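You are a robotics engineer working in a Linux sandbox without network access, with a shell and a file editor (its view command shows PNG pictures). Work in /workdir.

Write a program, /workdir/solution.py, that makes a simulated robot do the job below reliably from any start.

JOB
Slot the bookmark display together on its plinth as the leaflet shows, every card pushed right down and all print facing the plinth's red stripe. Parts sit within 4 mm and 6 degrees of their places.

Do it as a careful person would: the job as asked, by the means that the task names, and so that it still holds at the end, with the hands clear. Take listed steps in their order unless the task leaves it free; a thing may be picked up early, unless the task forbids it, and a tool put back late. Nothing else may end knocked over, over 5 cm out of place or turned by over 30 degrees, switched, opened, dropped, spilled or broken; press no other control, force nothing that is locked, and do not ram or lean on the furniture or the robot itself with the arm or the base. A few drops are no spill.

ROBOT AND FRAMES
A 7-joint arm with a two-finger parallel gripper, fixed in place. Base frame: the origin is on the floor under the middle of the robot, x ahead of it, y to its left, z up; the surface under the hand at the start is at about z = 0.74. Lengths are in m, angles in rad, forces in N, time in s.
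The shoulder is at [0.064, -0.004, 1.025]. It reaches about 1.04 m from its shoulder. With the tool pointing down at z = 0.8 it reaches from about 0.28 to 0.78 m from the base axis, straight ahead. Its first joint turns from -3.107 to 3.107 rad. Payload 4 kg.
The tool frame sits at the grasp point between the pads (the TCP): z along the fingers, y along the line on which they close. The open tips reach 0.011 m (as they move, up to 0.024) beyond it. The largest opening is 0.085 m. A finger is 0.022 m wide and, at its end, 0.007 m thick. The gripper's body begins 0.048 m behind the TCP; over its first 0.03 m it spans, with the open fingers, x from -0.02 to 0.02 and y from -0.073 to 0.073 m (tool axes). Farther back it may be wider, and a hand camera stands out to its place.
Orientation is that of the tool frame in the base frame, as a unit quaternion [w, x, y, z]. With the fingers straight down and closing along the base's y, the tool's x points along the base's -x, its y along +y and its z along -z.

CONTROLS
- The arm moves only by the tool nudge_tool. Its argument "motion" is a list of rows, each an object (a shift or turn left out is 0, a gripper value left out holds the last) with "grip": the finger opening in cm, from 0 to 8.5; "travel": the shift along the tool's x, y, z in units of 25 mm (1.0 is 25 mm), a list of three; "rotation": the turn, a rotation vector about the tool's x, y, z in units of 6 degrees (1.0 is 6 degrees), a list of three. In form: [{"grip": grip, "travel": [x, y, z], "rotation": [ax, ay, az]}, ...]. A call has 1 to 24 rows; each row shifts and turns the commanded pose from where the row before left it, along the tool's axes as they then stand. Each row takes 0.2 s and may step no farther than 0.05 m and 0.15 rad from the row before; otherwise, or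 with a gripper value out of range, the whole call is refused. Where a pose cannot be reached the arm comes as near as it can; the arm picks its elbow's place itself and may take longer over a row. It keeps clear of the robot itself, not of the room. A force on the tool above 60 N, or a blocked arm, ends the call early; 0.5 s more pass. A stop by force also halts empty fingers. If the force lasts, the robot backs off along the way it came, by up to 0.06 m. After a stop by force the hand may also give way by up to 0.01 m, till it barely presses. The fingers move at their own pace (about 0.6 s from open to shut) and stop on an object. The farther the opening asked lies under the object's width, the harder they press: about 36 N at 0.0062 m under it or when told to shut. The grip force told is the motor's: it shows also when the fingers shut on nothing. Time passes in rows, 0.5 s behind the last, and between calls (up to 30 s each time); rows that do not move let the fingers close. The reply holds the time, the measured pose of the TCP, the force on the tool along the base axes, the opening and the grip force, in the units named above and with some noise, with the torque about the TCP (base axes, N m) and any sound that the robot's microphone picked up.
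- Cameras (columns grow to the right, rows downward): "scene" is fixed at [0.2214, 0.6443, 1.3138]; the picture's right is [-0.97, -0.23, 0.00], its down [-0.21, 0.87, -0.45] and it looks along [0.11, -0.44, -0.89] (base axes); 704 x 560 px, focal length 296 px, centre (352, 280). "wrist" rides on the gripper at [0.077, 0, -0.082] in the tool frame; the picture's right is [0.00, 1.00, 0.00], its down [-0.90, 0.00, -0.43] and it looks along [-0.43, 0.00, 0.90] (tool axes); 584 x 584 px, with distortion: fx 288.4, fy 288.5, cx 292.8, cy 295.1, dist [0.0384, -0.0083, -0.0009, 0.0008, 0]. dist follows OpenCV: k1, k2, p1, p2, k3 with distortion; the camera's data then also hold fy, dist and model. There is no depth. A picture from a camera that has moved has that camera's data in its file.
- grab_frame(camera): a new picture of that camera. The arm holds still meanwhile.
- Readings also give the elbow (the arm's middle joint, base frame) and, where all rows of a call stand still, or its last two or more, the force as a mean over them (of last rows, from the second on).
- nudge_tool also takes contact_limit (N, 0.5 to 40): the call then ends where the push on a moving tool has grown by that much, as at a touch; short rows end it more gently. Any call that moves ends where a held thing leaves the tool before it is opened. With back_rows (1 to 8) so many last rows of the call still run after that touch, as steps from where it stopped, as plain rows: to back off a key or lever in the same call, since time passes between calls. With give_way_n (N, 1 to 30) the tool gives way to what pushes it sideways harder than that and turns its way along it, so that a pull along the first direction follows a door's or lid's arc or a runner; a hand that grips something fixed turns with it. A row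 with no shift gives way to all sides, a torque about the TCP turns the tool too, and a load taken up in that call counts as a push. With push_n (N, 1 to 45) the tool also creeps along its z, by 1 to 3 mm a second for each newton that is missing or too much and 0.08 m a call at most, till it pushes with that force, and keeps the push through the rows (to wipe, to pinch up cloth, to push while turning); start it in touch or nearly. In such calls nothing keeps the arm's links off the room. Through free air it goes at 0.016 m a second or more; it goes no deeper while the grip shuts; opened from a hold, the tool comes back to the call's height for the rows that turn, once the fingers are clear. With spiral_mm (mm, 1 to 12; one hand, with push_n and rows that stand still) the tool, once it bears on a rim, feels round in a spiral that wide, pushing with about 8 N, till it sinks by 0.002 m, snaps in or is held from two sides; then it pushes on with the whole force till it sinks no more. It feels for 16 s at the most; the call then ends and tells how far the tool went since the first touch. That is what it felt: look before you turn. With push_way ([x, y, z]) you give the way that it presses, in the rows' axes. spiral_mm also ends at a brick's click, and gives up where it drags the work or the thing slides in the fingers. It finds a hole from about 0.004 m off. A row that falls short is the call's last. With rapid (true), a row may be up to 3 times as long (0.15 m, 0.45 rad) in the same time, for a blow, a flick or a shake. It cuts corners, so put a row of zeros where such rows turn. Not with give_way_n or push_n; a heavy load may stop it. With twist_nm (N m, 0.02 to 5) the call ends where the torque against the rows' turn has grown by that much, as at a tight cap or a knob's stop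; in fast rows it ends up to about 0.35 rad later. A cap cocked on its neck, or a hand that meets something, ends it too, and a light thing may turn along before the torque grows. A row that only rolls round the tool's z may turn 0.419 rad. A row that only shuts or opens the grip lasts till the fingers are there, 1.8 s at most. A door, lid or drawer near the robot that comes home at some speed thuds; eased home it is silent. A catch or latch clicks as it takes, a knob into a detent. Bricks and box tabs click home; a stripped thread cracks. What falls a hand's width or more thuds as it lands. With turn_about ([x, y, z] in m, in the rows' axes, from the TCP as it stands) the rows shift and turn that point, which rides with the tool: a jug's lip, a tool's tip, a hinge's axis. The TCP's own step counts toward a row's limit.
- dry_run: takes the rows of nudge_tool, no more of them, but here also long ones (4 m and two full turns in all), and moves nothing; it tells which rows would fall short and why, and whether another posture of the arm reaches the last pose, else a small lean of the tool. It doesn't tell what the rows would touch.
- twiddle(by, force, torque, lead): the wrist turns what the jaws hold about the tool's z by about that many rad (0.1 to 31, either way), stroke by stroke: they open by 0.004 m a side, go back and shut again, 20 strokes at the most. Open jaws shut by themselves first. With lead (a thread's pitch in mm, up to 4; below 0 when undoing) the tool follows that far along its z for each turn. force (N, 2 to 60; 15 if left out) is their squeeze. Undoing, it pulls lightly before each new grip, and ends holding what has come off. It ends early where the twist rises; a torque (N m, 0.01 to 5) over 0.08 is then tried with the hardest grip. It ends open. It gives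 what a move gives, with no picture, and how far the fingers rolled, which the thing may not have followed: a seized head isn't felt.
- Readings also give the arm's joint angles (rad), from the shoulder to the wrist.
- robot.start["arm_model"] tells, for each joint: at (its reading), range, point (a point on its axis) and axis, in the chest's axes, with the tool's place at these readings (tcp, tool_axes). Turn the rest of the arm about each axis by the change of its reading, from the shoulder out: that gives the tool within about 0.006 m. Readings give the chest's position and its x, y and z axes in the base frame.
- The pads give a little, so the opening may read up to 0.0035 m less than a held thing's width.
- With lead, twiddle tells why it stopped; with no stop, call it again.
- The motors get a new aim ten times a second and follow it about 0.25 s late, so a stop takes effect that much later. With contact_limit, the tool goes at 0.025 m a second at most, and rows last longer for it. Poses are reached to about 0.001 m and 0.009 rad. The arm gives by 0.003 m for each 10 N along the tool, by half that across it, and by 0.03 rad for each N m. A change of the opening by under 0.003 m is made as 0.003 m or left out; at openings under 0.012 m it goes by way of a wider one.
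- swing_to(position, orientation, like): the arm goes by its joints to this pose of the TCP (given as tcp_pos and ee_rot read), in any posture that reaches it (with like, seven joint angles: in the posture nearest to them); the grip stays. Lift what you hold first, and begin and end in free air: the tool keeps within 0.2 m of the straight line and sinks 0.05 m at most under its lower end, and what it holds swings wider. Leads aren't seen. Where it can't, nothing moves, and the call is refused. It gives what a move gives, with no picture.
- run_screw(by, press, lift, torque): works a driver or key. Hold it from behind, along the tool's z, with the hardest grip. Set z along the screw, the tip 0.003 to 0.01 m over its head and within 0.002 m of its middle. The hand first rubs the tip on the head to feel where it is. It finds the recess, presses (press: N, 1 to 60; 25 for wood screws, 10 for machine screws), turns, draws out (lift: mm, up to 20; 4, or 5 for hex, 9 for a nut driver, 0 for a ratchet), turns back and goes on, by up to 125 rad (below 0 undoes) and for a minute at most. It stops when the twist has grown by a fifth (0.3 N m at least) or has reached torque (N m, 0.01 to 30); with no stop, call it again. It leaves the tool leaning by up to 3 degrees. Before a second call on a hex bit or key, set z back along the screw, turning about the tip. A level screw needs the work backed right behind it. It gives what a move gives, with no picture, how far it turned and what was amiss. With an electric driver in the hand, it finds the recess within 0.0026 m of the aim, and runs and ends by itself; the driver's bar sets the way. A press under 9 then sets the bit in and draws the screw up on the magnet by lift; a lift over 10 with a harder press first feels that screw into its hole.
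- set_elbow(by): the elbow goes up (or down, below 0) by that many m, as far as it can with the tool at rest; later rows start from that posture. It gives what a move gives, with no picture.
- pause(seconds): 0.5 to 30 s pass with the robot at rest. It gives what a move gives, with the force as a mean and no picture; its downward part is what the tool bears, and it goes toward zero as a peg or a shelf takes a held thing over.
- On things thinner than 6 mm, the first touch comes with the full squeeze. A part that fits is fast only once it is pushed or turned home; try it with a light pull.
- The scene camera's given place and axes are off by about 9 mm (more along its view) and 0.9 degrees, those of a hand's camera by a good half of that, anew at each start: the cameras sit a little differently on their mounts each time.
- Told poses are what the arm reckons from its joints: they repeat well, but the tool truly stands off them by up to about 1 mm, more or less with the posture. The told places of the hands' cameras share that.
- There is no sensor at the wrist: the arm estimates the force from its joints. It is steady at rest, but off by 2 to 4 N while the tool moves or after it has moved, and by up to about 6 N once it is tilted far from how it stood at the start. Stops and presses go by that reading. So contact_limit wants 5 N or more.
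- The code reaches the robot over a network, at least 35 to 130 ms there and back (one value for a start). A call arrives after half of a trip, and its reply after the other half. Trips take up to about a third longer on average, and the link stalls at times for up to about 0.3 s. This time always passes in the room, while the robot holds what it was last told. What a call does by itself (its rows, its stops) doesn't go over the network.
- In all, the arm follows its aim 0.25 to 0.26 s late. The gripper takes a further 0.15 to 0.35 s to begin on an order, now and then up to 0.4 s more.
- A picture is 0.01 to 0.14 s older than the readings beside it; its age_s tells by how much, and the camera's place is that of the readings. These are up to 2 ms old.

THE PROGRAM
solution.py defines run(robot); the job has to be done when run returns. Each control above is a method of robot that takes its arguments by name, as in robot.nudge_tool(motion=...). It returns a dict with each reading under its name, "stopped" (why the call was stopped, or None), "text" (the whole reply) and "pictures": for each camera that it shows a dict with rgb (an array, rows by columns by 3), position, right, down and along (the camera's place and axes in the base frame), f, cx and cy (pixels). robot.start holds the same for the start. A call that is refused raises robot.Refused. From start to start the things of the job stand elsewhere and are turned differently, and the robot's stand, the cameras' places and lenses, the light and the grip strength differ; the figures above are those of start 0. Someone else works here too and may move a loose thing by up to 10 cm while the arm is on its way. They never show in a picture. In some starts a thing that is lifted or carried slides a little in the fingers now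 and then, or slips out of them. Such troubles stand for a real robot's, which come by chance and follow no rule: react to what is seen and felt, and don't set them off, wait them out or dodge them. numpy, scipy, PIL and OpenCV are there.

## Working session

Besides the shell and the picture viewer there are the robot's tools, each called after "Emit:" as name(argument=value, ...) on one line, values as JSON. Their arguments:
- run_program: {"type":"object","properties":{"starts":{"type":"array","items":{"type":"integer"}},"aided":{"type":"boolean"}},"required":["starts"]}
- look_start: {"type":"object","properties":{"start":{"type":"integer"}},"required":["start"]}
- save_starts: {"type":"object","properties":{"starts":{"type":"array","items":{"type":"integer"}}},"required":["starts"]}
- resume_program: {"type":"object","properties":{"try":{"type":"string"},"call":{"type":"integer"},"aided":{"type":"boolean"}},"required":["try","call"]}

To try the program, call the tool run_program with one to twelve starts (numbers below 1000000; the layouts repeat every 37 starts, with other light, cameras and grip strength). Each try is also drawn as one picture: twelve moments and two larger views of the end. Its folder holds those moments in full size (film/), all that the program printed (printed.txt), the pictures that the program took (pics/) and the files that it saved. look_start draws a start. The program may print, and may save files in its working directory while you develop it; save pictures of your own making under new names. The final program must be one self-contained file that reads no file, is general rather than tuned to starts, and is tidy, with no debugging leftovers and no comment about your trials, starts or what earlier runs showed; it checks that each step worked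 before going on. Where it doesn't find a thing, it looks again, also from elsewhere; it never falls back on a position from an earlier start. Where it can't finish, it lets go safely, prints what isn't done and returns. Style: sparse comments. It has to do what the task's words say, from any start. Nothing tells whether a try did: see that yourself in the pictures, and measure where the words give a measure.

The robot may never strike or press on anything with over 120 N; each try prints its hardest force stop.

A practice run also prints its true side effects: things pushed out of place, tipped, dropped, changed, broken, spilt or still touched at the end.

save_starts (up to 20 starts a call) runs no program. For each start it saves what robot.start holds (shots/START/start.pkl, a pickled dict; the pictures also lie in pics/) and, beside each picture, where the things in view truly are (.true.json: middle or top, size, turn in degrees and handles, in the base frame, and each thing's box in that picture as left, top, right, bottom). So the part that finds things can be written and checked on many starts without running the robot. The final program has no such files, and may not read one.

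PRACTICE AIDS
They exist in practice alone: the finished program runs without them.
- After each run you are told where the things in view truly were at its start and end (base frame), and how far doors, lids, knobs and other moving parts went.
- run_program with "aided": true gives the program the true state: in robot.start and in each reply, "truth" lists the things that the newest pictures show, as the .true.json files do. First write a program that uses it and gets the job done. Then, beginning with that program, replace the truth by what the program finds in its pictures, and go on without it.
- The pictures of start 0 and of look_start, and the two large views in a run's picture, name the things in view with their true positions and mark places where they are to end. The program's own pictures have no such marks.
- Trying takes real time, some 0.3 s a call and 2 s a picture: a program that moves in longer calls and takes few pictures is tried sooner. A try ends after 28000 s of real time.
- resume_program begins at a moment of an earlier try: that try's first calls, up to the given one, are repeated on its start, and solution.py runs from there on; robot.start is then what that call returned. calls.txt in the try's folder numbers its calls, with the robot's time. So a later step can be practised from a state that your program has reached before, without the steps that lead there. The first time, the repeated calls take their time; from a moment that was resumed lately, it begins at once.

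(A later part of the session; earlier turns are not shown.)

```bash
cd /workdir && cat src/a_geom.py src/c_arm.py
```

```text
"""Slots the bookmark display together: two sides, three tiers, the divider and the header."""
from functools import cache, cached_property
from heapq import heappop, heappush
from itertools import islice, product, takewhile

import cv2
import numpy as np
from scipy.ndimage import gaussian_filter, gaussian_filter1d
from scipy.optimize import least_squares, linprog
from scipy.spatial.transform import Rotation

MM = 0.001
DEG = np.pi / 180
TABLE_Z = 0.74
PLINTH_TOP = TABLE_Z + 0.012
GROOVE_FLOOR = TABLE_Z + 0.006


def pose(at=(0, 0, 0), turn=(0, 0, 0)):
    """A pose as a 4 by 4 matrix, or a stack of them."""
    T = np.zeros(max(np.shape(at)[:-1], np.shape(turn)[:-1]) + (4, 4))
    T[..., :3, :3] = Rotation.from_rotvec(np.array(turn, float)).as_matrix()
    T[..., :3, 3], T[..., 3, 3] = at, 1
    return T


def flat_pose(x, y, z, yaw):
    return pose((x, y, z), (0, 0, yaw))


def inv(T):
    return np.linalg.inv(T)


def apply(T, points):
    """The points under a pose, or under each of a stack of poses."""
    return np.asarray(points) @ T[..., :3, :3].swapaxes(-1, -2) + (T[:3, 3] if T.ndim == 2 else T[:, None, :3, 3])


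def turn_of(T):
    return Rotation.from_matrix(T[:3, :3]).as_rotvec()


def yaw_of(T):
    return np.arctan2(T[1, 0], T[0, 0])


def shifted(T, by):
    return pose(by) @ T


def unit(v):
    return v / np.maximum(np.linalg.norm(v, axis=-1, keepdims=True), 1e-12)


def wrap(angle):
    return (angle + np.pi) % (2 * np.pi) - np.pi


class Slab:
    """An outline in the x-z plane (mm, anticlockwise), thick along y."""

    CELL = 0.25 * MM

    def __init__(self, outline, thickness=4.0):
        self.outline = np.array(outline, float) * MM
        self.corners = np.insert(self.outline, 1, 0, axis=1)
        self.hull = np.insert(cv2.convexHull(np.float32(self.outline))[:, 0], 1, 0, axis=1).astype(float)
        self.middle = (self.hull.min(0) + self.hull.max(0)) / 2
        self.half = thickness * MM / 2
        self.low = self.outline.min(0) - 2 * MM
        self.high = self.outline.max(0) + 2 * MM
        size = np.ceil((self.high - self.low) / self.CELL).astype(int) + 1
        filled = np.zeros(size[::-1], np.uint8)
        cv2.fillPoly(filled, [np.round((self.outline - self.low) / self.CELL).astype(np.int32)], 1)
        self.depth = self.CELL * (cv2.distanceTransform(filled, cv2.DIST_L2, 3)
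                                  - cv2.distanceTransform(1 - filled, cv2.DIST_L2, 3))

    @cached_property
    def weight(self):
        """The centre of mass."""
        return self.face(5 * MM).mean(0)

    def depth_at(self, xz):
        """How far inside the outline the points lie."""
        cell = np.round((np.clip(xz, self.low, self.high) - self.low) / self.CELL).astype(int)
        return self.depth[cell[..., 1], cell[..., 0]]

    def distance(self, points):
        """How far outside the slab the points lie; below zero inside it."""
        xz = points[..., ::2]
        beyond = np.linalg.norm(xz - np.clip(xz, self.low, self.high), axis=-1)
        flat, across = beyond - self.depth_at(xz), np.abs(points[..., 1]) - self.half
        return np.where((flat > 0) & (across > 0), np.hypot(flat, across), np.maximum(flat, across))

    def face(self, step):
        """A grid of points well inside the outline."""
        grid = np.stack(np.meshgrid(*(np.arange(a + 7 * MM, b, step) for a, b in zip(self.low, self.high))), -1)
        return np.insert(grid[self.depth_at(grid) > 3 * MM], 1, 0, axis=1)

    def rim(self, step, inset=0.0):
        """Points along the outline, with their directions."""
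        points, ways = [], []
        for a, b in zip(self.outline, np.roll(self.outline, -1, 0)):
            length = np.linalg.norm(b - a) - 2 * inset
            count = int(round(length / step))
            way = unit(b - a)
            for i in range(count):
                x, z = a + way * (inset + (i + 0.5) * length / count)
                points.append((x, 0, z))
                ways.append((way[0], 0, way[1]))
        return np.array(points), np.array(ways)

    def blocks(self, points, eye):
        """Whether the slab stands between each point and the eye (all in its own frame)."""
        rays = eye - points
        rays[np.abs(rays) < 1e-9] = 1e-9
        skin = 0.3 * MM
        a = (np.array([self.low[0], skin - self.half, self.low[1]]) - points) / rays
        b = (np.array([self.high[0], self.half - skin, self.high[1]]) - points) / rays
        enter = np.maximum(np.minimum(a, b).max(1), 0)
        leave = np.minimum(np.maximum(a, b).min(1), 1)
        crossing = np.flatnonzero(enter < leave)
        t = enter[crossing, None] + (leave - enter)[crossing, None] * np.linspace(0, 1, 32)
        along = points[crossing, None] + t[..., None] * rays[crossing, None]
        blocked = np.zeros(len(points), bool)
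        blocked[crossing] = (self.depth_at(along[..., ::2]) > 2 * skin).any(1)
        return blocked


SLOT, FLARE, FLARE_DEPTH = 2.2, 5.2, 4.0
SIDE_X = 62.0
ROW_Y = (-48.0, -9.0, 29.0, 49.0)
TABS = ((-52.0, -32.0), (16.0, 50.0))
TAB_DEPTH = 11.0


def slot_from_below(x, depth):
    return [(x - FLARE, 0), (x - SLOT, FLARE_DEPTH), (x - SLOT, depth),
            (x + SLOT, depth), (x + SLOT, FLARE_DEPTH), (x + FLARE, 0)]


def slot_from_above(x, lip, floor):
    return [(x + FLARE, lip), (x + SLOT, lip - FLARE_DEPTH), (x + SLOT, floor),
            (x - SLOT, floor), (x - SLOT, lip - FLARE_DEPTH), (x - FLARE, lip)]


def side_outline():
    def top(x):
        return 81.0 + x * 35.0 / 64
    outline = [(-64, 0)]
    for a, b in TABS:
        outline += [(a, 0), (a, 3 - TAB_DEPTH), (a + 3, -TAB_DEPTH), (b - 3, -TAB_DEPTH), (b, 3 - TAB_DEPTH), (b, 0)]
    outline += [(64, 0), (64, top(64))]
    for x, floor in zip(ROW_Y[::-1], (82, 50, 40, 27)):
        outline += [(x + FLARE, top(x + FLARE))] + slot_from_above(x, top(x - FLARE), floor)
    return outline + [(-64, top(-64))]


def cross_outline(slot_depth, top):
    return [(-78, 0)] + slot_from_below(-SIDE_X, slot_depth) + slot_from_below(SIDE_X, slot_depth) + [(78, 0)] + top


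def tier_outline(height, slot_depth, floor):
    return cross_outline(slot_depth, [(78, height)] + slot_from_above(0, height, floor) + [(-78, height)])


def divider_outline():
    slots = [point for x, depth in zip(ROW_Y, (38.5, 55, 71)) for point in slot_from_below(x, depth)]
    return [(-63, 0)] + slots + [(43, 0), (43, 135), (20, 135), (-63, 81)]


def box(x0, x1, z0, z1):
    return [(x0, z0), (x1, z0), (x1, z1), (x0, z1)]


GROOVE = [(-20, -6), (20, -6), (20, 0), (12.3, 0), (12.3, 20), (2.3, 20), (2.3, 0),
          (-2.3, 0), (-2.3, 20), (-12.3, 20), (-12.3, 0), (-20, 0)]
OUTLINES = dict(side=side_outline(), divider=divider_outline(), yellow=tier_outline(69, 26, 38.5),
                orange=tier_outline(93, 39, 55), red=tier_outline(115, 49, 71),
                header=cross_outline(26, [(78, 129), (51, 145), (-51, 145), (-78, 129)]))
PRINTED = ("yellow", "orange", "red", "header")
SLABS = {kind: Slab(outline) for kind, outline in OUTLINES.items()}
SLABS.update(groove=Slab(GROOVE, 140), block=Slab(box(-85, 85, -72, 72), 12), leaflet=Slab(box(-210, 210, 0, 297), 6))


def clearance(solids, points):
    """How far the points are from the nearest solid; solids are (kind, pose) pairs."""
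    return np.min([SLABS[kind].distance(apply(inv(T), points)) for kind, T in solids if kind in SLABS], 0)


class Edges:
    """Points on a body's edges; each has a direction and the normals of the two faces that meet there.

    An edge of a white area also has the way toward its darker side."""

    def __init__(self, points, ways, first, second, darker=None):
        self.points, self.ways = np.array(points, float), np.array(ways, float)
        self.first, self.second = (np.broadcast_to(normal, self.points.shape) for normal in (first, second))
        self.darker = None if darker is None else np.array(darker, float)


def slab_edges(slab, above=-1.0):
    points, ways = slab.rim(2.5 * MM, 0.6 * MM)
    outward = np.cross(ways, (0, -1, 0))
    parts = [(points + (0, sign * slab.half, 0), ways, outward, np.tile((0, sign, 0), (len(points), 1)))
             for sign in (-1, 1)]
    corners = slab.corners
    after = np.cross(unit(np.roll(corners, -1, 0) - corners), (0, -1, 0))
    for y in np.linspace(-1, 1, max(3, int(slab.half / (2 * MM)))) * (slab.half - 1.4 * MM):
        parts.append((corners + (0, y, 0), np.tile((0, 1, 0), (len(corners), 1)), np.roll(after, 1, 0), after))
    columns = [np.concatenate(column) for column in zip(*parts)]
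    return Edges(*(column[columns[0][:, 2] > above] for column in columns))


def plinth_edges():
    marks = [(-85, 85, -72, 72, 1, 5), (-80, 80, -69.6, -64, -1, 2)]
    marks += [(x - SLOT, x + SLOT, a - 0.2, b + 0.2, -1, 1.5) for x in (-SIDE_X, SIDE_X) for a, b in TABS]
    points, ways, darker = [], [], []
    for x0, x1, y0, y1, sign, inset in marks:
        at, way = Slab(box(x0, x1, y0, y1)).rim(2.5 * MM, inset * MM)
        points.append(at[:, [0, 2, 1]])
        ways.append(way[:, [0, 2, 1]])
        darker.append(sign * np.cross(ways[-1], (0, 0, 1)))
    return Edges(np.concatenate(points), np.concatenate(ways), (0, 0, 1), (0, 0, 1), np.concatenate(darker))


EDGES = {kind: slab_edges(SLABS[kind]) for kind in (*OUTLINES, "leaflet")}
EDGES.update(plinth=plinth_edges(), groove=slab_edges(SLABS["groove"], above=0.019))


POLE_AZIMUTH = 1.35


def reading_pose(reading):
    w, x, y, z = reading["ee_rot"]
    return pose(reading["tcp_pos"], Rotation.from_quat([x, y, z, w]).as_rotvec())


def pointing_down(at, heading, pitch=0.0):
    """The tool with its x along the heading; a pitch swings the fingers toward that heading."""
    return flat_pose(*at, heading) @ pose(turn=(np.pi, 0, 0)) @ pose(turn=(0, pitch, 0))


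def fingertip(opening):
    """How far beyond the TCP the tips reach."""
    return np.sqrt(0.0571 ** 2 - (opening / 2 - 0.0054) ** 2) - 0.0325


@cache
def hand_spheres(opening):
    """The middles and radii of spheres that stand for the hand, its cameras and the wrist."""
    gap, tip = opening / MM / 2, fingertip(opening) / MM
    finger = [(x, gap + 3.25, tip - z, 3.25) for x in (-7.75, 0, 7.75) for z in (3.25, 10, 17, 25, 34)]
    finger += [(x, gap + 8, tip - z, 4.5) for x in (-3.5, 3.5) for z in (10.5, 19, 28, 36)]
    outer = [(gap + 8, tip - 41), (gap + 26, tip - 51), (56 + gap / 6, -64 - gap / 2)]
    finger += [(x, y, z, 8) for x in (-6, 6) for a, b in zip(outer, outer[1:]) for y, z in np.linspace(a, b, 4)[1:]]
    finger += [(x, y, z, 8) for x in (-13, 13) for y, z in np.linspace((gap + 7, tip - 45), (13, -55), 4)]
    finger += [(0, 45, -80, 20), (60, 25, -165, 32)]
    body = [(80, 0, -100, 32), (0, 0, -90, 42)] + [(0, 0, z, 55) for z in range(-135, -330, -45)]
    spheres = np.vstack([finger, np.multiply(finger, (1, -1, 1, 1)), body]) * MM
    return spheres[:, :3], spheres[:, 3]


def zyz(matrix):
    """Euler angles about z, y and z."""
    return (np.arctan2(matrix[1, 2], matrix[0, 2]), np.arccos(np.clip(matrix[2, 2], -1, 1)),
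            np.arctan2(matrix[2, 1], -matrix[2, 0]))


class Arm:
    """Moves the tool to poses in the base frame, keeping count of the pose that the robot aims at."""

    def __init__(self, robot):
        self.robot = robot
        self.reading = robot.start
        self.aim = self.tool
        self.mount = np.eye(4)
        self.tool_seats = []
        self.emptied_at = None
        self.model = model = robot.start["arm_model"]
        self.chest = np.array(robot.start["chest position"])
        points = np.array(model["point"])
        self.shoulder = self.chest + (points[0][0], points[0][1], points[1][2])
        self.upper, self.fore, self.hand = (np.linalg.norm(a - b) for a, b in (
            (points[3], points[1]), (points[5], points[3]), (model["tcp"], points[5])))
        self.limits = np.array(model["range"])

    @property
    def tool(self):
        return reading_pose(self.reading)

    def azimuth(self, point):
        return np.arctan2(point[1] - self.shoulder[1], point[0] - self.shoulder[0])

    def slack(self, T):
        """How much farther the arm could stretch at this pose."""
        return self.upper + self.fore - np.linalg.norm(apply(T, (0, 0, -self.hand)) - self.shoulder)

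    def joints(self, T, swivel=0.0):
        """Joint angles for a pose, with the elbow swung aside from straight up by the swivel."""
        reach = apply(T, (0, 0, -self.hand)) - self.shoulder
        span = np.clip(np.linalg.norm(reach), 0.15, self.upper + self.fore - 1e-4)
        side = Rotation.from_rotvec(swivel * unit(reach)).apply(unit(np.cross((0, 0, 1), reach)))
        lift = np.arccos((self.upper ** 2 + span ** 2 - self.fore ** 2) / (2 * self.upper * span))
        bend = np.arccos((span ** 2 - self.upper ** 2 - self.fore ** 2) / (2 * self.upper * self.fore))
        upper = Rotation.from_rotvec(-lift * side).apply(unit(reach))
        frame = np.column_stack([np.cross(side, upper), side, upper])
        q1, q2, q3 = zyz(frame)
        if abs(q3) > np.pi / 2:
            q1, q2, q3 = wrap(q1 + np.pi), -q2, wrap(q3 + np.pi)
        q5, q6, q7 = zyz((frame @ pose(turn=(0, bend, 0))[:3, :3]).T @ T[:3, :3])
        return np.array([q1, q2, -q3, bend, -q5, q6, wrap(np.pi - q7)])

    def tool_for(self, joints):
        T, tool = pose(self.chest), pose(self.model["tcp"])
        tool[:3, :3] = np.transpose(self.model["tool_axes"])
        for angle, at, point, axis in zip(joints, self.model["at"], self.model["point"], self.model["axis"]):
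            T = T @ pose(point, (angle - at) * unit(np.array(axis))) @ inv(pose(point))
        return T @ tool

    def note(self, reading):
        """Keeps a reply, and the place where the fingers last came to shut on nothing."""
        if reading["opening"] < 0.002 <= self.reading["opening"]:
            self.emptied_at = reading["tcp_pos"]
        self.reading = reading

    def rows(self, start, end, step):
        turn = turn_of(inv(start) @ end)
        shift = end[:3, 3] - start[:3, 3]
        count = max(1, int(np.ceil(max(np.linalg.norm(shift) / step, np.linalg.norm(turn) / min(0.14, 8 * step)))))
        stops = [shifted(start, shift * i / count) @ pose(turn=turn * i / count) for i in range(count + 1)]
        return [({"travel": ((inv(a) @ b)[:3, 3] / 0.025).tolist(), "rotation": (turn / count / (6 * DEG)).tolist()}, b)
                for a, b in zip(stops, stops[1:])]

    def move(self, *targets, step=0.035, **options):
        """Straight lines through the targets. False if a touch, a lost grip or the arm's reach ended the move."""
        plan = [row for a, b in zip((self.aim,) + targets, targets) for row in self.rows(a, b, step)]
        for first in range(0, len(plan), 24):
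            rows, stops = zip(*plan[first:first + 24])
            self.note(self.robot.nudge_tool(motion=list(rows), **options))
            path, self.aim = (self.aim,) + stops, stops[-1]
            if self.reading["stopped"] or "out of reach" in self.reading["text"]:
                self.aim = self.nearest_on(path) if "row's line" in self.reading["text"] else self.tool
                return False
        return True

    def nearest_on(self, path):
        at = self.tool[:3, 3]
        near = []
        for a, b in zip(path, path[1:]):
            way = b[:3, 3] - a[:3, 3]
            share = np.clip((at - a[:3, 3]) @ way / max(way @ way, 1e-12), -1, 1)
            near.append(shifted(a, share * way) @ pose(turn=max(share, 0) * turn_of(inv(a) @ b)))
        return min(near, key=lambda T: np.linalg.norm(T[:3, 3] - at))

    def posture(self, T):
        """The joint angles for a pose that best keep the joints off their stops and the elbow off the stand's pole."""
        def cost(option):
            swivel, q = option
            near_stops = np.abs(q[3:]) - self.limits[3:, 1] + (0.15, 0.5, 0.2, 0.6)
            excess = np.maximum(np.r_[near_stops, abs(q[0]) - POLE_AZIMUTH, 0.4 - q[5]], 0)
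            return swivel ** 2 + 6 * excess @ excess + 0.04 * abs(q[6] - self.reading["joint angles"][6])

        return min(((swivel, self.joints(T, swivel)) for swivel in np.arange(-12, 13) * 0.1), key=cost)[1]

    def can_reach(self, T):
        return self.slack(T) > 0.012 and (np.abs(self.posture(T)) < self.limits[:, 1] - 0.15).all()

    def swing(self, T, like=None):
        """Goes by the joints, which also makes the robot's aim exact again. For free air only."""
        x, y, z, w = Rotation.from_matrix(T[:3, :3]).as_quat()
        like = np.clip(self.posture(T) if like is None else like, *self.limits.T)
        try:
            self.note(self.robot.swing_to(position=T[:3, 3].tolist(), orientation=[w, x, y, z], like=like.tolist()))
        except self.robot.Refused:
            return False
        self.aim = T if np.linalg.norm(self.tool[:3, 3] - T[:3, 3]) < 1.8 * MM else self.tool
        return not self.reading["stopped"]

    def raised(self, T, height):
        return self.within_reach(shifted(T, (0, 0, max(height - T[2, 3], 0))))

    def go(self, T, height):
        """Up to a height, across by the joints (if need be, in stages) and down to the pose."""
        if self.aim[2, 3] < height - 0.005:
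            self.move(self.raised(self.aim, height))
        over = self.raised(T, height)
        if not self.swing(over):
            for joints in np.linspace(self.reading["joint angles"], self.posture(over), 6)[1:-1]:
                self.swing(self.raised(self.tool_for(joints), height), joints)
            if not self.swing(over):
                return self.travel(T, height)
        return T[2, 3] >= height or self.move(self.within_reach(T))

    def within_reach(self, T, pivot=(0, 0, 0)):
        """The pose, with the wrist leaning toward the robot about the pivot as far as it takes to get there."""
        azimuth = self.azimuth(T[:3, 3])
        axis = T[:3, :3].T @ (np.sin(azimuth), -np.cos(azimuth), 0)
        for angle in np.arange(0, 40, 0.5) * DEG:
            lean = T @ pose(pivot, axis * angle) @ inv(pose(pivot))
            twist, bend = self.joints(lean)[4:6]
            if self.slack(lean) >= 7 * MM and (bend < self.limits[5, 1] - 0.04 or abs(twist) > 1):
                break
        return lean

    def polar(self, T, roll=0.0):
        """Azimuth, radius, height, heading against the azimuth (the one nearest to the wrist's roll) and tilt."""
        azimuth = self.azimuth(T[:3, 3])
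        heading = np.arctan2(T[1, 0] + T[0, 1], T[0, 0] - T[1, 1])
        tilt = turn_of(inv(pointing_down(T[:3, 3], heading)) @ T)
        radius = np.linalg.norm((T[:3, 3] - self.shoulder)[:2])
        return np.r_[azimuth, radius, T[2, 3], roll + wrap(heading - azimuth - roll), tilt]

    def from_polar(self, azimuth, radius, z, heading, *tilt):
        x, y = self.shoulder[:2] + radius * np.array([np.cos(azimuth), np.sin(azimuth)])
        return self.within_reach(pointing_down((x, y, z), azimuth + heading) @ pose(turn=tilt))

    def travel(self, T, height=0.0):
        """Up to a height, round the base and down to the pose; the wrist never rolls through its stop."""
        here = self.polar(self.aim, self.reading["joint angles"][6])
        there = self.polar(T, self.posture(T)[6])
        up, over = (np.r_[stop[:2], max(stop[2], height), stop[3:]] for stop in (here, there))
        path = []
        for a, b in ((here, up), (up, over), (over, there)):
            count = int(np.ceil(np.max(np.abs(b - a) / (0.05, 0.03, 0.04, 0.09, 0.07, 0.07, 0.07)) - 0.01))
            path += [self.from_polar(*(a + (b - a) * (i + 1) / count)) for i in range(count)]
        return self.move(*path, step=0.048) if path else True

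    def feel_down(self, force, spiral_mm):
        way = self.aim[:3, :3].T @ (0, 0, -1)
        self.note(self.robot.nudge_tool(motion=[{}] * 3, push_n=force, push_way=way.tolist(), spiral_mm=spiral_mm))
        self.aim = self.tool

    def grip(self, opening):
        self.note(self.robot.nudge_tool(motion=[{"grip": opening * 100}]))

    def look(self):
        picture = self.robot.grab_frame(camera="wrist")["pictures"]["wrist"]
        if len(self.tool_seats) < 12:
            seat = inv(View(picture).told) @ self.tool
            self.tool_seats.append(np.r_[seat[:3, 3], turn_of(seat)])
        seat = np.mean(self.tool_seats, 0)
        view = View(picture, pose(seat[:3], seat[3:]), self.reading["opening"])
        view.mount = self.mount
        return view
```

```bash
cd /workdir && cat src/d_plan.py
```

```text
OPEN = 0.014
BACK_OFF = pose((0, 0, -0.06))
MAX_TRIES = 4


class Seat:
    """A card's place in a base. It starts to slot in at `entry` over that, and counts as in within `play`.

    With a cant, it goes in corner first."""

    def __init__(self, base, local, entry, play=3.5 * MM, force=15, cant=0.0):
        self.base, self.local, self.entry, self.play, self.force, self.cant = base, local, entry, play, force, cant

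    @property
    def pose(self):
        return self.base.pose @ self.local

    def above(self, height):
        return self.base.pose @ pose((0, 0, height), (0, self.cant * np.clip(height / self.entry, 0, 1), 0)) @ self.local

    def gap(self, T):
        """How high the higher end of a card at this pose is over the seat."""
        ends = [(x, 0, 0) for x in (-SIDE_X * MM, SIDE_X * MM)]
        return (apply(T, ends) - apply(self.pose, ends))[:, 2].max()


def rests_of(slab):
    """The poses in which a card stands on an edge, centred along the x axis, and how far each is from upright."""
    for a, b in zip(slab.hull, np.roll(slab.hull, -1, 0)):
        angle = np.arctan2(b[2] - a[2], b[0] - a[0])
        T = pose(turn=(0, angle, 0)) @ pose(-(a + b) / 2)
        if abs(apply(T, slab.weight)[0]) < np.linalg.norm(b - a) / 2 - 8 * MM:
            along = apply(T, slab.hull)[:, 0]
            yield shifted(T, (-(along.min() + along.max()) / 2, 0, 0)), abs(angle)


def line(a, b, step):
    """Poses from a to b."""
    shift, turn = b[:3, 3] - a[:3, 3], turn_of(inv(a) @ b)
    shares = np.linspace(0, 1, int((np.linalg.norm(shift) + 0.12 * np.linalg.norm(turn)) / step) + 2)[:, None]
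    return pose(shares * shift) @ a @ pose(turn=shares * turn)


class Grasp:
    """`approach` is the open hand's pose in the card's frame and `held` the card's in the shut hand's.

    A pitched hand gets one finger under the edge of a lying card, which then tips up between the pads."""

    def __init__(self, approach, held, opening, cost):
        self.approach, self.held, self.opening, self.cost = approach, held, opening, cost
        self.lift = None


class Planner:
    """Finds a way to take a loose card by its faces and stand it in a free groove, touching nothing else.

    `brush` is how deep the card itself may brush things on its way out."""

    def __init__(self, arm, card, room, holders, edge, brush):
        self.arm, self.card, self.room, self.edge = arm, card, room, edge
        self.grooves = [(holder, flat_pose(0, across, 0, facing)) for holder in holders
                        for across in holder.free_grooves() for facing in (0, np.pi)]
        self.slab = SLABS[card.kind]
        self.hull = Slab(self.slab.hull[:, ::2] / MM)
        self.rests = list(rests_of(self.slab))
        self.skin = np.vstack([EDGES[card.kind].points[::2], self.slab.face(7 * MM)])
        self.sunk = np.minimum(clearance(room, apply(card.pose, self.skin)), 0) - brush

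    def margins(self, poses, opening, card=None):
        """How far the hand keeps off everything, the card at that pose included."""
        centres, radii = hand_spheres(opening)
        points = apply(poses, centres)
        solids = self.room + ([] if card is None else [(self.card.kind, card)])
        _, inward, up = np.moveaxis(apply(inv(self.edge), points), -1, 0)
        table = np.clip(-inward - 2 * MM, up + MM, up + 0.025)
        return (np.minimum(clearance(solids, points), table) - radii).min(-1)

    def open_to_above(self, T, opening, card):
        """Whether the open hand can come down and in along its fingers to that pose."""
        arm, back = self.arm, T @ BACK_OFF
        top = shifted(back, (0, 0, 0.2))
        return (self.margins(line(T, back, 5 * MM), opening, card).min() > 0.5 * MM
                and self.margins(line(back, top, 0.01), opening, card).min() > 4 * MM
                and arm.can_reach(T) and arm.can_reach(back) and np.abs(arm.posture(top) - arm.posture(T)).max() < 2.2)

    def passes(self, tools, cards):
        """Whether the shut hand and the card can go through these poses without shoving anything."""
        return self.margins(tools, 4 * MM).min() > 0 and np.sum(clearance(self.room, apply(cards, self.skin)) < self.sunk) < 4

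    def times_tried(self, poses):
        """How often the hand has gone for the card at about these poses."""
        return sum(np.linalg.norm((poses - T) * (1, 1, 1, 5), axis=(1, 2)) < 0.8 for T in self.card.tried)

    def grasps(self):
        points, ways = self.hull.rim(10 * MM, 3 * MM)
        edges = pose(points, np.outer(-np.arctan2(ways[:, 2], ways[:, 0]), (0, 1, 0)))
        pad = np.array(list(product(np.arange(-10, 11, 2.5), [0], np.arange(-21, 0, 2.5)))) * MM
        shove, found = 5 * np.linalg.norm(self.card.pose[:2, 1]), []
        for slant, pitch, depth in product(range(-45, 46, 15), (0, 12, 24, 33, 42, 52), (8, 13, 20, 30)):
            if pitch and (abs(slant) > 30 or depth > 20):
                continue
            slant, pitch, depth = slant * DEG, pitch * DEG, depth * MM
            rise = (depth + 11 * MM * abs(np.tan(slant))) * np.tan(pitch)
            opening = round(max(rise + 4 * MM / np.cos(pitch) + 3 * MM + depth / 6, OPEN - MM), 3)
            for side, flip in product((1, -1) if pitch else (1,), (0, np.pi)):
                start = edges @ pose(turn=(0, slant, 0))
                area = (self.slab.depth_at(apply(start, pad + (0, 0, depth))[..., ::2]) > 0).mean(1)
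                start, area = start[area > 0.25], area[area > 0.25]
                turned = pose(turn=(0, 0, flip))
                approach = start @ pose(turn=(side * pitch, 0, 0)) @ pose((0, side * rise / 2, depth - fingertip(opening))) @ turned
                held = inv(start @ pose((0, 0, depth - fingertip(4 * MM))) @ turned)
                margin = self.margins(self.card.pose @ approach, opening)
                lever = apply(held, [self.slab.weight])[:, 0, 0] / 0.04
                tries = self.times_tried(self.card.pose @ approach)
                cost = (pitch / (15 * DEG) + (shove if pitch else 0) + abs(slant) + lever ** 2 + 4 * (1 - area)
                        + 3 * np.maximum(1 - margin / (4 * MM), 0) + 2 * tries)
                usable = np.flatnonzero((margin > 0.5 * MM) & (tries < MAX_TRIES))
                found += [Grasp(approach[i], held[i], opening, cost[i]) for i in usable]
        return found

    def lift(self, grasp):
        """The tool's way out with the card: tipping it about its far edge, then clear of what is round it."""
        T, card = self.card.pose @ grasp.approach, self.card.pose
        far = pose(apply(inv(grasp.held), (0, 0, apply(grasp.held, self.slab.hull)[:, 2].max())))
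        lying, gripped = card @ far, T @ grasp.held @ far
        cards = line(lying, shifted(gripped, (lying - gripped)[:3, 3]), 5 * MM) @ inv(far)
        arc = (cards @ inv(grasp.held) - T)[:, :3, 3]
        tipping = shifted(T, arc - np.linspace(arc[0], 0, len(arc)))
        if not self.passes(tipping, cards):
            return None
        tipped, up = tipping[-1], np.array([0, 0, 1])
        for way in (up, unit(up - T[2, 1] * T[:3, 1]), -T[:3, 2]):
            out = shifted(tipped, 0.1 * way)
            path = np.concatenate([line(tipped, out, 5 * MM), line(out, shifted(out, (0, 0, 0.15)), 0.01)])
            if way[2] > 0.3 and self.arm.can_reach(out) and self.passes(path, path @ grasp.held):
                return tipping[1:], out

    def can_fetch(self, card):
        """Whether the hand has room for its usual grip on the card at that pose."""
        return self.margins(card @ pointing_down(self.card.grip, 0), OPEN) > -4.5 * MM

    @cached_property
    def stands(self):
        """The ways to stand the card in a free groove, with costs.

        Best is upright, then on a corner from which it settles upright. Else it needs a further grip:
        from a stance that it hasn't had yet, and rather with its top toward the robot."""
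        found, stances = [], np.array([self.card.pose, *self.card.stances])
        for (holder, groove), (rest, askew) in product(self.grooves, self.rests):
            settled = holder.pose @ groove @ rest
            if not askew and not self.can_fetch(settled):
                continue
            stale = np.maximum(1 - np.linalg.norm((stances - settled) * (1, 1, 1, 2), axis=(1, 2)), 0).sum()
            cost = 7 + 2 * askew + 2 * settled[:2, 2] @ unit(settled[:2, 3]) + 5 * stale if askew else 0
            for way, tip in product((-DEG, DEG), (0,) if askew else (0, 15, 30)):
                local = pose(turn=(0, way * tip, 0)) @ groove @ rest
                local[2, 3] -= apply(local, self.slab.hull)[:, 2].min()
                found.append((Seat(holder, local, 0.026, play=0.01, force=6, cant=5 * way), cost + tip / 10))
        return found

    def seats(self, held):
        """The stands that suit a grip, with a cost added for the hand's lean."""
        for seat, cost in self.stands:
            along, _, up = seat.local[:3, :3] @ held[2, :3]
            lean = np.arctan2(along, -up)
            if abs(lean) < 95 * DEG and lean * seat.cant >= 0:
                yield seat, cost + lean ** 2

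    def can_stand(self, held, seat):
        T = seat.pose @ inv(held)
        over = seat.above(0.06) @ inv(held)
        return (self.arm.can_reach(over) and self.open_to_above(T, OPEN, seat.pose)
                and self.margins(line(T, shifted(T, (0, 0, 0.2)), 0.01), OPEN).min() > 4 * MM)

    def good_seats(self, held, limit=np.inf):
        options = sorted(self.seats(held), key=lambda option: option[1])
        return ((seat, cost) for seat, cost in options if cost < limit and self.can_stand(held, seat))

    def best_grasp(self):
        best, least = None, np.inf
        rated = [(grasp.cost + min((cost for _, cost in self.seats(grasp.held)), default=np.inf), grasp) for grasp in self.grasps()]
        for bound, grasp in sorted(rated, key=lambda pair: pair[0]):
            if bound > least - 0.5:
                break
            if not self.open_to_above(self.card.pose @ grasp.approach, grasp.opening, self.card.pose):
                continue
            grasp.lift = self.lift(grasp)
            if grasp.lift:
                for _, cost in islice(self.good_seats(grasp.held, least - grasp.cost), 1):
                    best, least = grasp, grasp.cost + cost
        return best

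    def best_slide(self):
        """A way to slide the card toward the table's edge: by its rim, or else from as near its middle as may be.

        After a slide that left the card where it was, the next one is of another kind and from another spot."""
        card, slab = self.card, self.slab
        slope = np.linalg.norm(card.pose[:2, 1])
        if slope > 0.45:
            return None
        relief, beside = Relief(self), slab.rim(0.01)[0] + (SLOT * MM, 0, 0)
        slots = beside[(slab.distance(beside) > MM) & (slab.distance(beside + (3.5 * MM, 0, 0)) < 0)]
        face = slab.face(0.013)
        inner = face[self.hull.depth_at(face[:, ::2]) > 0.03]
        options = [(Push, [slab.weight], 0), (Hook, slots if slope > 0.025 else [], 0), (Slide, face, 0),
                   (Slide, inner, 0.011), (Push, [slab.weight], 0.011)]
        failed = [type(slide) for slide in card.slid_in_vain()]
        for kind, spots, brush in sorted(options, key=lambda option: failed.count(option[0])):
            for spot in sorted(spots, key=lambda spot: np.linalg.norm(spot - slab.weight)):
                slide = kind(self, relief, spot, brush)
                if slide.stops:
                    return slide


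class Relief:
    """How high the things round a lying card stand over the table, up to 4 cm. What overhangs the card is left out."""

    CELL = 4 * MM

    def __init__(self, planner):
        self.origin = planner.edge @ pose((-0.7, -0.15, 0))
        grid = np.stack(np.meshgrid(np.arange(0, 1.4, self.CELL), np.arange(0, 0.7, self.CELL), 0), -1)[:, :, 0]
        floor, lying = apply(self.origin, grid), planner.card.pose
        heights = np.max([z * (clearance(planner.room, floor + (0, 0, z)) < 2.5 * MM) for z in np.arange(14) * 3 * MM], 0)
        card = (lying[:3, 3] - floor) @ lying[:3, 1] / lying[2, 1]
        under = planner.slab.distance(apply(inv(lying), floor + card[..., None] * (0, 0, 1))) < self.CELL
        heights[under] = np.clip(card - planner.slab.half, 0, heights)[under]
        self.maps = np.float32(np.dstack([cv2.dilate(heights, np.ones((size, size))) for size in (1, 3, 5, 9)]))

    def at(self, points):
        """The heights at the points, then the greatest ones within 4, 8 and 16 mm of them."""
        return sample(self.maps, apply(inv(self.origin), points)[:, :2] / self.CELL, cv2.INTER_NEAREST).T


class Slide:
    """A way to slide a lying card, under the shut fingertips, till it sticks out over the table's edge.

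    The card goes by the cells of a grid: along the edge, and toward it. It rides over what it lies on,
    but never uphill, which would shove that along. `brush` is how deep its rim may brush things in a tight gap.
    A stance is the hand's heading and lean. `stops` are the tool's poses on the way, if there is one."""

    CELL, STEP_UP, LEAN = 0.01, 5 * MM, 0.0
    MOVES = [move for move in product((-1, 0, 1), repeat=2) if any(move)]

    def __init__(self, planner, relief, spot, brush):
        self.planner, self.arm, self.relief = planner, planner.arm, relief
        self.lying = lying = planner.card.pose
        self.spot = np.r_[apply(lying, spot)[:2], TABLE_Z]
        levelled = pose(turn=np.cross(lying[:3, 1] * np.sign(lying[2, 1]), (0, 0, 1)))
        self.points = apply(levelled, (planner.skin - spot) @ lying[:3, :3].T)
        self.core = planner.hull.depth_at(planner.skin[:, ::2]) > brush - MM
        self.heights = apply(lying, planner.skin)[:, 2] - TABLE_Z
        self.along, inward, _ = apply(inv(planner.edge) @ lying, [spot, planner.slab.weight]).min(0) - (0, 0.014, 0)
        self.rows = max(round(inward / self.CELL), 0)
        self.step = planner.edge[:3, :2] * (self.CELL, -inward / self.rows if self.rows else -self.CELL)
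        self.ground, self.rest, self.risk, self.room = map(cache, (self.ground, self.rest, self.risk, self.room))
        way = self.way()
        self.stops = way and [self.tool(*stop) for stop in self.part(way)]

    @property
    def start(self):
        """The pose at which the hand comes down."""
        return self.stops[0]

    @property
    def manner(self):
        """How hard to press. A card that lies wholly on the plinth or a holder gets less, or that would come along."""
        perched = self.heights.min() > 5 * MM
        return dict(push_n=min(4 + 2 * len(self.planner.card.slid_in_vain()), 10) if perched else 10)

    def stances(self):
        leans = {-self.LEAN, self.LEAN}
        return product(self.arm.azimuth(self.spot) + np.arange(-135, 136, 45) * DEG, leans, leans)

    def moves(self, cell, stance):
        """The steps that the hand can make the card take from a cell, each with its stance."""
        return [(move, stance) for move in self.MOVES]

    def part(self, way):
        """As much of the way as is taken in one go."""
        return way

    def tips(self, cell, stance):
        return self.spot + self.step @ cell + (0, 0, self.rest(cell)[0] + 2 * self.planner.slab.half)

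    def tool(self, cell, stance, above=0.0):
        T = pointing_down(self.tips(cell, stance) + (0, 0, above), stance[0]) @ pose(turn=(*stance[1:3], 0))
        tip = -np.sign(T[2, :3].round(6)) * (0.011, 0.007, fingertip(0))
        return self.arm.within_reach(T @ inv(pose(tip)), tip)

    def ground(self, cell):
        return self.relief.at(self.spot + self.step @ cell + self.points)

    def rest(self, cell):
        """The height of the card's underside at the spot where it is weighed down, and its slope."""
        ground = self.ground(cell)[0, self.core]
        if not ground.any():
            return 0.0, np.zeros(2)
        terms = np.insert(self.points[self.core, :2], 0, 1, axis=1)
        plane = linprog((1, 0, 0), -terms, -ground, bounds=(-0.45, 0.45)).x
        return plane[0], plane[1:]

    def risk(self, before, cell):
        """How near the card comes to shoving something in one step."""
        height, slope = self.rest(before)
        hits, *near = self.ground(cell) > np.minimum(height + self.points[:, :2] @ slope, self.heights.max()) + self.STEP_UP
        off_table = cell[1] > self.rows or cell[1] < -15 or abs(self.along + cell[0] * self.CELL) > 0.5
        if off_table or hits[self.core].any() or self.rest(cell)[0] > height + 0.4 * MM:
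            return np.inf
        return 4 * hits.sum() + np.any(near, 1) @ (12, 6, 2)

    def room(self, cell, stance):
        T = self.tool(cell, stance, 0.01)
        return self.planner.margins(T, 0) if T[2, 2] < -0.87 else 0

    def can_begin(self, stance):
        descent = np.array([self.tool((0, 0), stance, above) for above in np.arange(0, 0.2, 0.01)])
        fresh = all(np.linalg.norm((descent[0] - slide.stops[0])[:3, 3]) > 0.022 for slide in self.planner.card.slid_in_vain())
        return fresh and self.planner.margins(descent[1:], 0).min() > MM

    def way(self):
        """The cheapest chain of cells and stances, or None."""
        queue, done = [(0, 0, [((0, 0), stance)]) for stance in sorted(filter(self.can_begin, self.stances()))], set()
        while queue:
            _, cost, way = heappop(queue)
            (i, j), last = way[-1]
            if j == self.rows and (j or abs(i) > 6):
                return way
            if way[-1] in done:
                continue
            done.add(way[-1])
            for move, stance in self.moves((i, j), last):
                cell, anew = (i + move[0], j + move[1]), stance != last
                if (cell, stance) in done or (anew and len(way) == 1) or self.risk((i, j), cell) == np.inf:
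                    continue
                room = min(self.room((i, j), stance), self.room(cell, stance))
                if room > 0:
                    total = cost + 25 * anew + np.hypot(*move) * (1 + self.risk((i, j), cell) + 6 * max(1 - room / 0.01, 0))
                    heappush(queue, (total + 1.5 * (self.rows - cell[1]), total, way + [(cell, stance)]))


class Hook(Slide):
    """Draws a leaning card down to the table, with a corner of the fingertips in one of its slots."""

    LEAN = 12 * DEG

    def stances(self):
        return super().stances() if self.rest((0, 0))[0] > 0.1 * MM else []

    def part(self, way):
        return way[:sum(self.rest(cell)[0] > 0.1 * MM for cell, _ in way) + 2]


class Push(Slide):
    """Pushes the card with the flat of the fingertips on its rim, in line with its centre of mass.

    A stance is good for one direction, which it ends with; so the way is taken one straight leg at a time."""

    manner = dict(contact_limit=8)

    @property
    def start(self):
        return shifted(self.stops[0], 6 * MM * unit((self.stops[0] - self.stops[1])[:3, 3] * (1, 1, 0)))

    @cached_property
    def offsets(self):
        """Where the fingertips are from the card's centre of mass, by stance."""
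        slab, turn, found = self.planner.slab, self.lying[:3, :3], {}
        points, ways = map(np.vstack, zip(slab.rim(2 * MM), self.planner.hull.rim(2 * MM)))
        inward = np.cross(ways, (0, 1, 0))
        flush = np.all([depth * slab.distance(points + (along * ways + depth * inward) * MM) < 0
                        for along, depth in ((-9, 1), (9, 1), (-13, -1), (13, -1))], 0)
        for move in self.MOVES:
            ahead = unit(self.step @ move @ turn * (1, 0, 1))
            miss = np.where(flush & (inward @ ahead > 0.92), np.abs(np.cross(slab.weight - points, ahead)[:, 1]), np.inf)
            i = miss.argmin()
            for x, y, _ in (turn @ ways[i], -turn @ ways[i]):
                if miss[i] < 5 * MM and abs(wrap(np.arctan2(y, x) - self.arm.azimuth(self.spot))) < 135 * DEG:
                    found[np.arctan2(y, x), 0, 0, move] = turn @ (points[i] - 7 * MM * inward[i] - slab.weight) * (1, 1, 0)
        return found

    def stances(self):
        return self.offsets

    def moves(self, cell, stance):
        height, slope = self.rest(cell)
        return [(other[-1], other) for other, offset in self.offsets.items()
                if self.tips(cell, other)[2] - TABLE_Z < height + offset[:2] @ slope + 2.5 * MM]

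    def part(self, way):
        return list(takewhile(lambda stop: stop[1] == way[0][1], way))

    def tips(self, cell, stance):
        at = self.spot + self.step @ cell + self.offsets[stance]
        return at + (0, 0, self.relief.at([at])[-1, 0] + 1.4 * MM)
```

```bash
cd /workdir && sed -n 1,300p src/e_job.py
```

```text
PLINTH = [("plinth", np.eye(4)), ("block", pose((0, 0, -0.006), (np.pi / 2, 0, 0)))]
LEAFLET = [("leaflet", pose((0, 0, 0.003), (-28 * DEG, 0, 0)))]
HIGH = 1.04
LOOSE_CAMERA = (0.05, 0.05, 0.01, 0.02, 0.02, 0.5)
IN_GROOVE = (0.05, 0.05, 0.5 * MM, 0.005, 1e-4, 0.5)


class Unfinished(Exception):
    pass


class Dropped(Exception):
    pass


class Base:
    """Something that stands on the table, and the cards that stand in it, each with its pose in the base's frame."""

    def __init__(self, fixed, z):
        self.fixed, self.z = fixed, z
        self.cards, self.pose = {}, None

    @property
    def parts(self):
        return self.fixed + [(card.kind, local) for card, local in self.cards.items()]

    def stand_at(self, T):
        self.pose = level(T, self.z)
        for card, local in self.cards.items():
            card.pose = self.pose @ local


class Holder(Base):
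    def __init__(self, *cards):
        self.grooves = [across * MM for _, across in cards]
        super().__init__([("groove", flat_pose(0, across, 0, np.pi / 2)) for across in self.grooves], GROOVE_FLOOR)
        for (card, _), across in zip(cards, self.grooves):
            card.move_to(self, pose((0, across, -card.corners[:, 2].min())))

    def free_grooves(self):
        return [across for across in self.grooves if all(abs(local[1, 3] - across) > 0.01 for local in self.cards.values())]


class Card:
    """`base` is what it stands in, if anything, and `grip` the point by which it is held for slotting in."""

    def __init__(self, name, plinth, x, y, z, yaw, entry, grip):
        self.name, self.kind = name, name.split()[0]
        self.seat = Seat(plinth, flat_pose(x * MM, y * MM, z * MM, yaw * DEG), entry * MM)
        self.grip = np.insert(grip, 1, 0) * MM
        self.corners = SLABS[self.kind].corners
        self.parts = [(self.kind, np.eye(4))]
        self.printed = self.kind in PRINTED
        self.base = self.pose = None
        self.tried, self.slides, self.stances = [], [], []

    @property
    def middle(self):
        return apply(self.pose, SLABS[self.kind].middle)

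    def is_at(self, T):
        return np.abs(apply(T - self.pose, self.corners)).max() < 4 * MM

    def slid_in_vain(self):
        """The slides that left the card as it lies now."""
        return [slide for slide in self.slides if self.is_at(slide.lying)]

    def move_to(self, base, local=None):
        if self.base:
            del self.base.cards[self]
        self.base = base
        if base:
            base.cards[self] = local
            self.pose = None if base.pose is None else base.pose @ local


class Pinch:
    """A card between the fingers, whose place there is only reckoned."""

    match = 0.0

    def __init__(self, card):
        self.card = card

    def update(self, view):
        pass


def level(T, z):
    return flat_pose(T[0, 3], T[1, 3], z, yaw_of(T))


def top_of(solids):
    return max(apply(T, SLABS[kind].corners)[:, 2].max() for kind, T in solids if kind in SLABS)


def best_of(fits):
    return max(fits, key=lambda fit: fit.share * min(fit.count / 100, 1))


class Job:
    def __init__(self, robot):
        self.robot, self.arm = robot, Arm(robot)
        self.plinth = plinth = Base(PLINTH, PLINTH_TOP)
        self.leaflet, self.edge = Base(LEAFLET, TABLE_Z), None
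        self.cards = first, second, yellow, orange, red, divider, header = (
            Card("side card 1", plinth, SIDE_X, 0, 0, 90, 11, (8, 71)),
            Card("side card 2", plinth, -SIDE_X, 0, 0, 90, 11, (8, 71)),
            Card("yellow tier", plinth, 0, ROW_Y[0], 0, 0, 60, (0, 56)),
            Card("orange tier", plinth, 0, ROW_Y[1], 0, 0, 80, (0, 78)),
            Card("red tier", plinth, 0, ROW_Y[2], 0, 0, 101, (0, 108)),
            Card("divider", plinth, 0, 0, 0, 90, 116, (9, 114)),
            Card("header", plinth, 0, ROW_Y[3], 56, 0, 56, (0, 115)))
        self.holders = (Holder((first, -55), (second, 55), (divider, 0)),
                        Holder((yellow, -72), (orange, -24), (red, 24), (header, 72)))

    def around(self, card=None, but=None):
        """The plinth, the holders and the cards in them, less a card or a base."""
        bases = [base for base in (self.plinth, *self.holders) if base.pose is not None and base is not but]
        return [part for base in bases for part in put(base.pose, base.fixed)] + [
            (other.kind, other.pose) for base in bases for other in base.cards if other is not card]

    def room(self, card):
        return self.around(card) + (put(self.leaflet.pose, LEAFLET) if self.leaflet.pose is not None else [])

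    def overview(self, azimuth):
        self.arm.go(self.arm.from_polar(min(azimuth, 100 * DEG), 0.28, 1.05, 0, 0, 35 * DEG, 0), HIGH)
        return self.arm.look()

    def crossview(self, side):
        """A view from over the plinth, to its left or right."""
        azimuth, radius = self.arm.polar(self.plinth.pose)[:2]
        self.arm.go(self.arm.from_polar(azimuth, radius - 0.05, 1.05, side * 85 * DEG, 0, 30 * DEG, 0), HIGH)
        return self.arm.look()

    def wide_views(self):
        azimuth = self.arm.azimuth(self.plinth.pose[:3, 3])
        return [self.crossview(-1), self.overview(azimuth - 25 * DEG), self.overview(azimuth + 25 * DEG), self.crossview(1)]

    def spot_plinth(self, view):
        eye, along = view.camera[:3, 3], view.camera[:3, 2]
        centre = eye + along * (TABLE_Z - eye[2]) / along[2]
        fit = best_of(Fit([view], self.plinth.parts, guess, (0.012, 0.012, 0, 0, 0, 0.08), LOOSE_CAMERA)
                      for guess in search([view], self.plinth.parts, PLINTH_TOP, centre, 0.5))
        return fit.pose if fit.good(0.8) else None

    def scene(self):
        return View(self.robot.grab_frame(camera="scene")["pictures"]["scene"])

    def survey(self):
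        """Finds the plinth, sets the hand camera right by it, and finds the holders."""
        arm = self.arm
        for turn in np.array([0, 0, -35, 35, -70, 70]) * DEG:
            seen = self.spot_plinth(self.scene())
            azimuth = arm.azimuth(seen[:3, 3]) if seen is not None else arm.azimuth(self.robot.start["tcp_pos"]) + turn
            views = [self.overview(azimuth)]
            seen = self.spot_plinth(views[0])
            if seen is None:
                continue
            azimuth = arm.azimuth(seen[:3, 3])
            for heading, back, height in ((100, 0.04, 0.18), (0, 0.03, 0.2), (-100, 0.04, 0.18)):
                over = pointing_down((*seen[:2, 3], PLINTH_TOP + height), azimuth + heading * DEG)
                arm.go(over @ pose((-back, 0, 0)), 0.97)
                views.append(arm.look())
            for span in (0.02, 0.006):
                fits = [Fit([view], PLINTH, seen, (span, span, span, 0, 0, 0), LOOSE_CAMERA) for view in views]
                mount, seen, misfit = calibrate(views, [fit.pose for fit in fits])
                for view in views:
                    view.mount = mount
            if misfit < 0.8 and all(fit.good() for fit in fits):
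                arm.mount = mount
                self.plinth.stand_at(seen)
                wide = self.wide_views()
                self.edge = table_edge([wide[0], wide[-1]], azimuth)
                return self.take_stock(views[:1] + wide)
        raise Unfinished("the plinth was not found")

    def follow(self, base, views, in_front=(), share=0.5):
        """Measures anew where a base stands. False if it is not about there."""
        others = [*in_front, *self.around(but=base)]
        fit = fit_standing(views, base.parts, base.pose, 0.008, others)
        if not fit.good(0.5):
            share = max(share, 0.65)
            fit = best_of(fit_standing(views, base.parts, base.pose @ pose((x, y, 0)), 0.012, others)
                          for x, y in product((-0.033, -0.011, 0.011, 0.033), repeat=2))
        if fit.good(share):
            base.stand_at(fit.pose)
        return fit.good(share)

    def take_stock(self, views):
        """Finds everything that stands on the table, near its last place or else anywhere."""
        for base in (self.plinth, *self.holders, self.leaflet):
            if base.pose is not None and self.follow(base, views, share=0.6):
                continue
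            if any(kind in HUES for kind, _ in base.parts):
                fit = best_of(fit_standing(views, base.parts, guess, 0.012, self.around(but=base))
                              for guess in search(views, base.parts, base.z, self.plinth.pose[:3, 3], 0.45))
                if fit.good(0.55):
                    base.stand_at(fit.pose)

    def grasp_for(self, card):
        """The tool's pose on the card: the camera over its tall end, or else the way round that rolls the wrist less."""
        return min((pointing_down(card.grip, heading) for heading in ((0, np.pi) if card.printed else (0,))),
                   key=lambda G: max(abs(self.arm.polar(T @ G)[3]) for T in (card.pose, card.seat.pose)))

    def close_look(self, card):
        """A view of the card's face, from its printed or its more open side."""
        G = self.grasp_for(card)
        middle = card.corners.mean(0)
        top = apply(card.pose, card.corners)[:, 2].max()
        points, solids = apply(card.pose, EDGES[card.kind].points[::4]), self.around(card)

        def stand(side):
            T = card.pose @ pointing_down((middle[0], side * 0.09, 0), yaw_of(G)) @ pose((-0.025, 0, 0))
            return pointing_down((*T[:2, 3], max(top + 0.06, 0.94)), yaw_of(T))

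        def hidden(T):
            eye = apply(T, (0.077, 0, -0.082))
            return np.any([SLABS[kind].blocks(apply(inv(S), points), apply(inv(S), eye))
                           for kind, S in solids if kind in SLABS], 0).mean() - 0.3 * self.arm.slack(T)

        self.arm.go(min(map(stand, (-1,) if card.printed else (-1, 1)), key=hidden), max(top_of(solids), top) + 0.085)
        return self.arm.look()

    def locate(self, card):
        """Measures where the card stands in its groove. False if it is not there."""
        for again in (False, True):
            if again or card.pose is None:
                self.take_stock(self.wide_views())
            if card.pose is None:
                continue
            view, others = self.close_look(card), self.around(card)
            fit = best_of(Fit([view], card.parts, card.pose @ pose((along, 0, 0)), (0.012, 0.012, 0, 0.03, 0, 0.1), IN_GROOVE, others)
                          for along in (0, -0.015, 0.015))
            if fit.good(0.5):
                card.pose = level(fit.pose, card.pose[2, 3])
                return True
        if card.pose is None:
            raise Unfinished(f"the holder of the {card.name} was not found")
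        return False

    def grab(self, card):
        """Shuts the fingers on the card where it stands."""
        arm = self.arm
        leans = sorted(np.ndindex(17, 31), key=lambda lean: np.hypot(4 * (lean[0] - 8), lean[1] - 15))
        for across, along in leans:
            grasp = card.pose @ self.grasp_for(card) @ pose(turn=((across - 8) * DEG, (along - 15) * DEG, 0))
            if arm.slack(shifted(grasp, (0, 0, 0.03))) > 5 * MM:
                break
        above = arm.within_reach(shifted(grasp, 0.065 * card.pose[:3, 2]))
        arm.move(arm.raised(above, 0.94), above)
        if not fit_standing([arm.look()], card.parts, card.pose, 0, self.around(card)).good(0.25):
            return None
        if arm.move(grasp, contact_limit=8):
            arm.grip(0)
            if 0.002 < arm.reading["opening"] < 0.007:
                return Hold(arm.look(), card.kind, inv(arm.tool) @ card.pose)
            arm.grip(OPEN)
        arm.move(above)
        return None

    def still_held(self):
        if self.arm.reading["opening"] < 0.002:
            raise Dropped

    def watch(self, hold):
        self.still_held()
        view = self.arm.look()
        hold.update(view)
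        if hold.match < 0.8:
            self.arm.grip(0)
            self.still_held()
        return view

    def release(self):
        self.arm.grip(OPEN)
        self.arm.move(self.arm.tool @ BACK_OFF)

    def lift(self, hold):
        """Lifts the card from its groove. If it has slid far, sets it back for a new grip."""
        start = self.arm.aim
        self.arm.move(shifted(start, (0, 0, 0.03)), step=0.015)
        self.watch(hold)
        if hold.slide[2] < 0.014:
            return True
        self.arm.move(start, contact_limit=6)
        self.release()
        return False

    def over(self, seat, hold, height, aside=0.0):
        """The tool's pose that has the card at that height over the seat."""
        T = seat.above(height) @ pose((0, aside, 0)) @ inv(hold.card)
        return self.arm.within_reach(T, hold.card[:3, 3])

    def sight(self, card, hold, base):
        """Measures the card in the hand and the base under it. False if the base is not there."""
        view = self.watch(hold)
        return self.follow(base, [view], [(card.kind, view.tool @ hold.card)])
```

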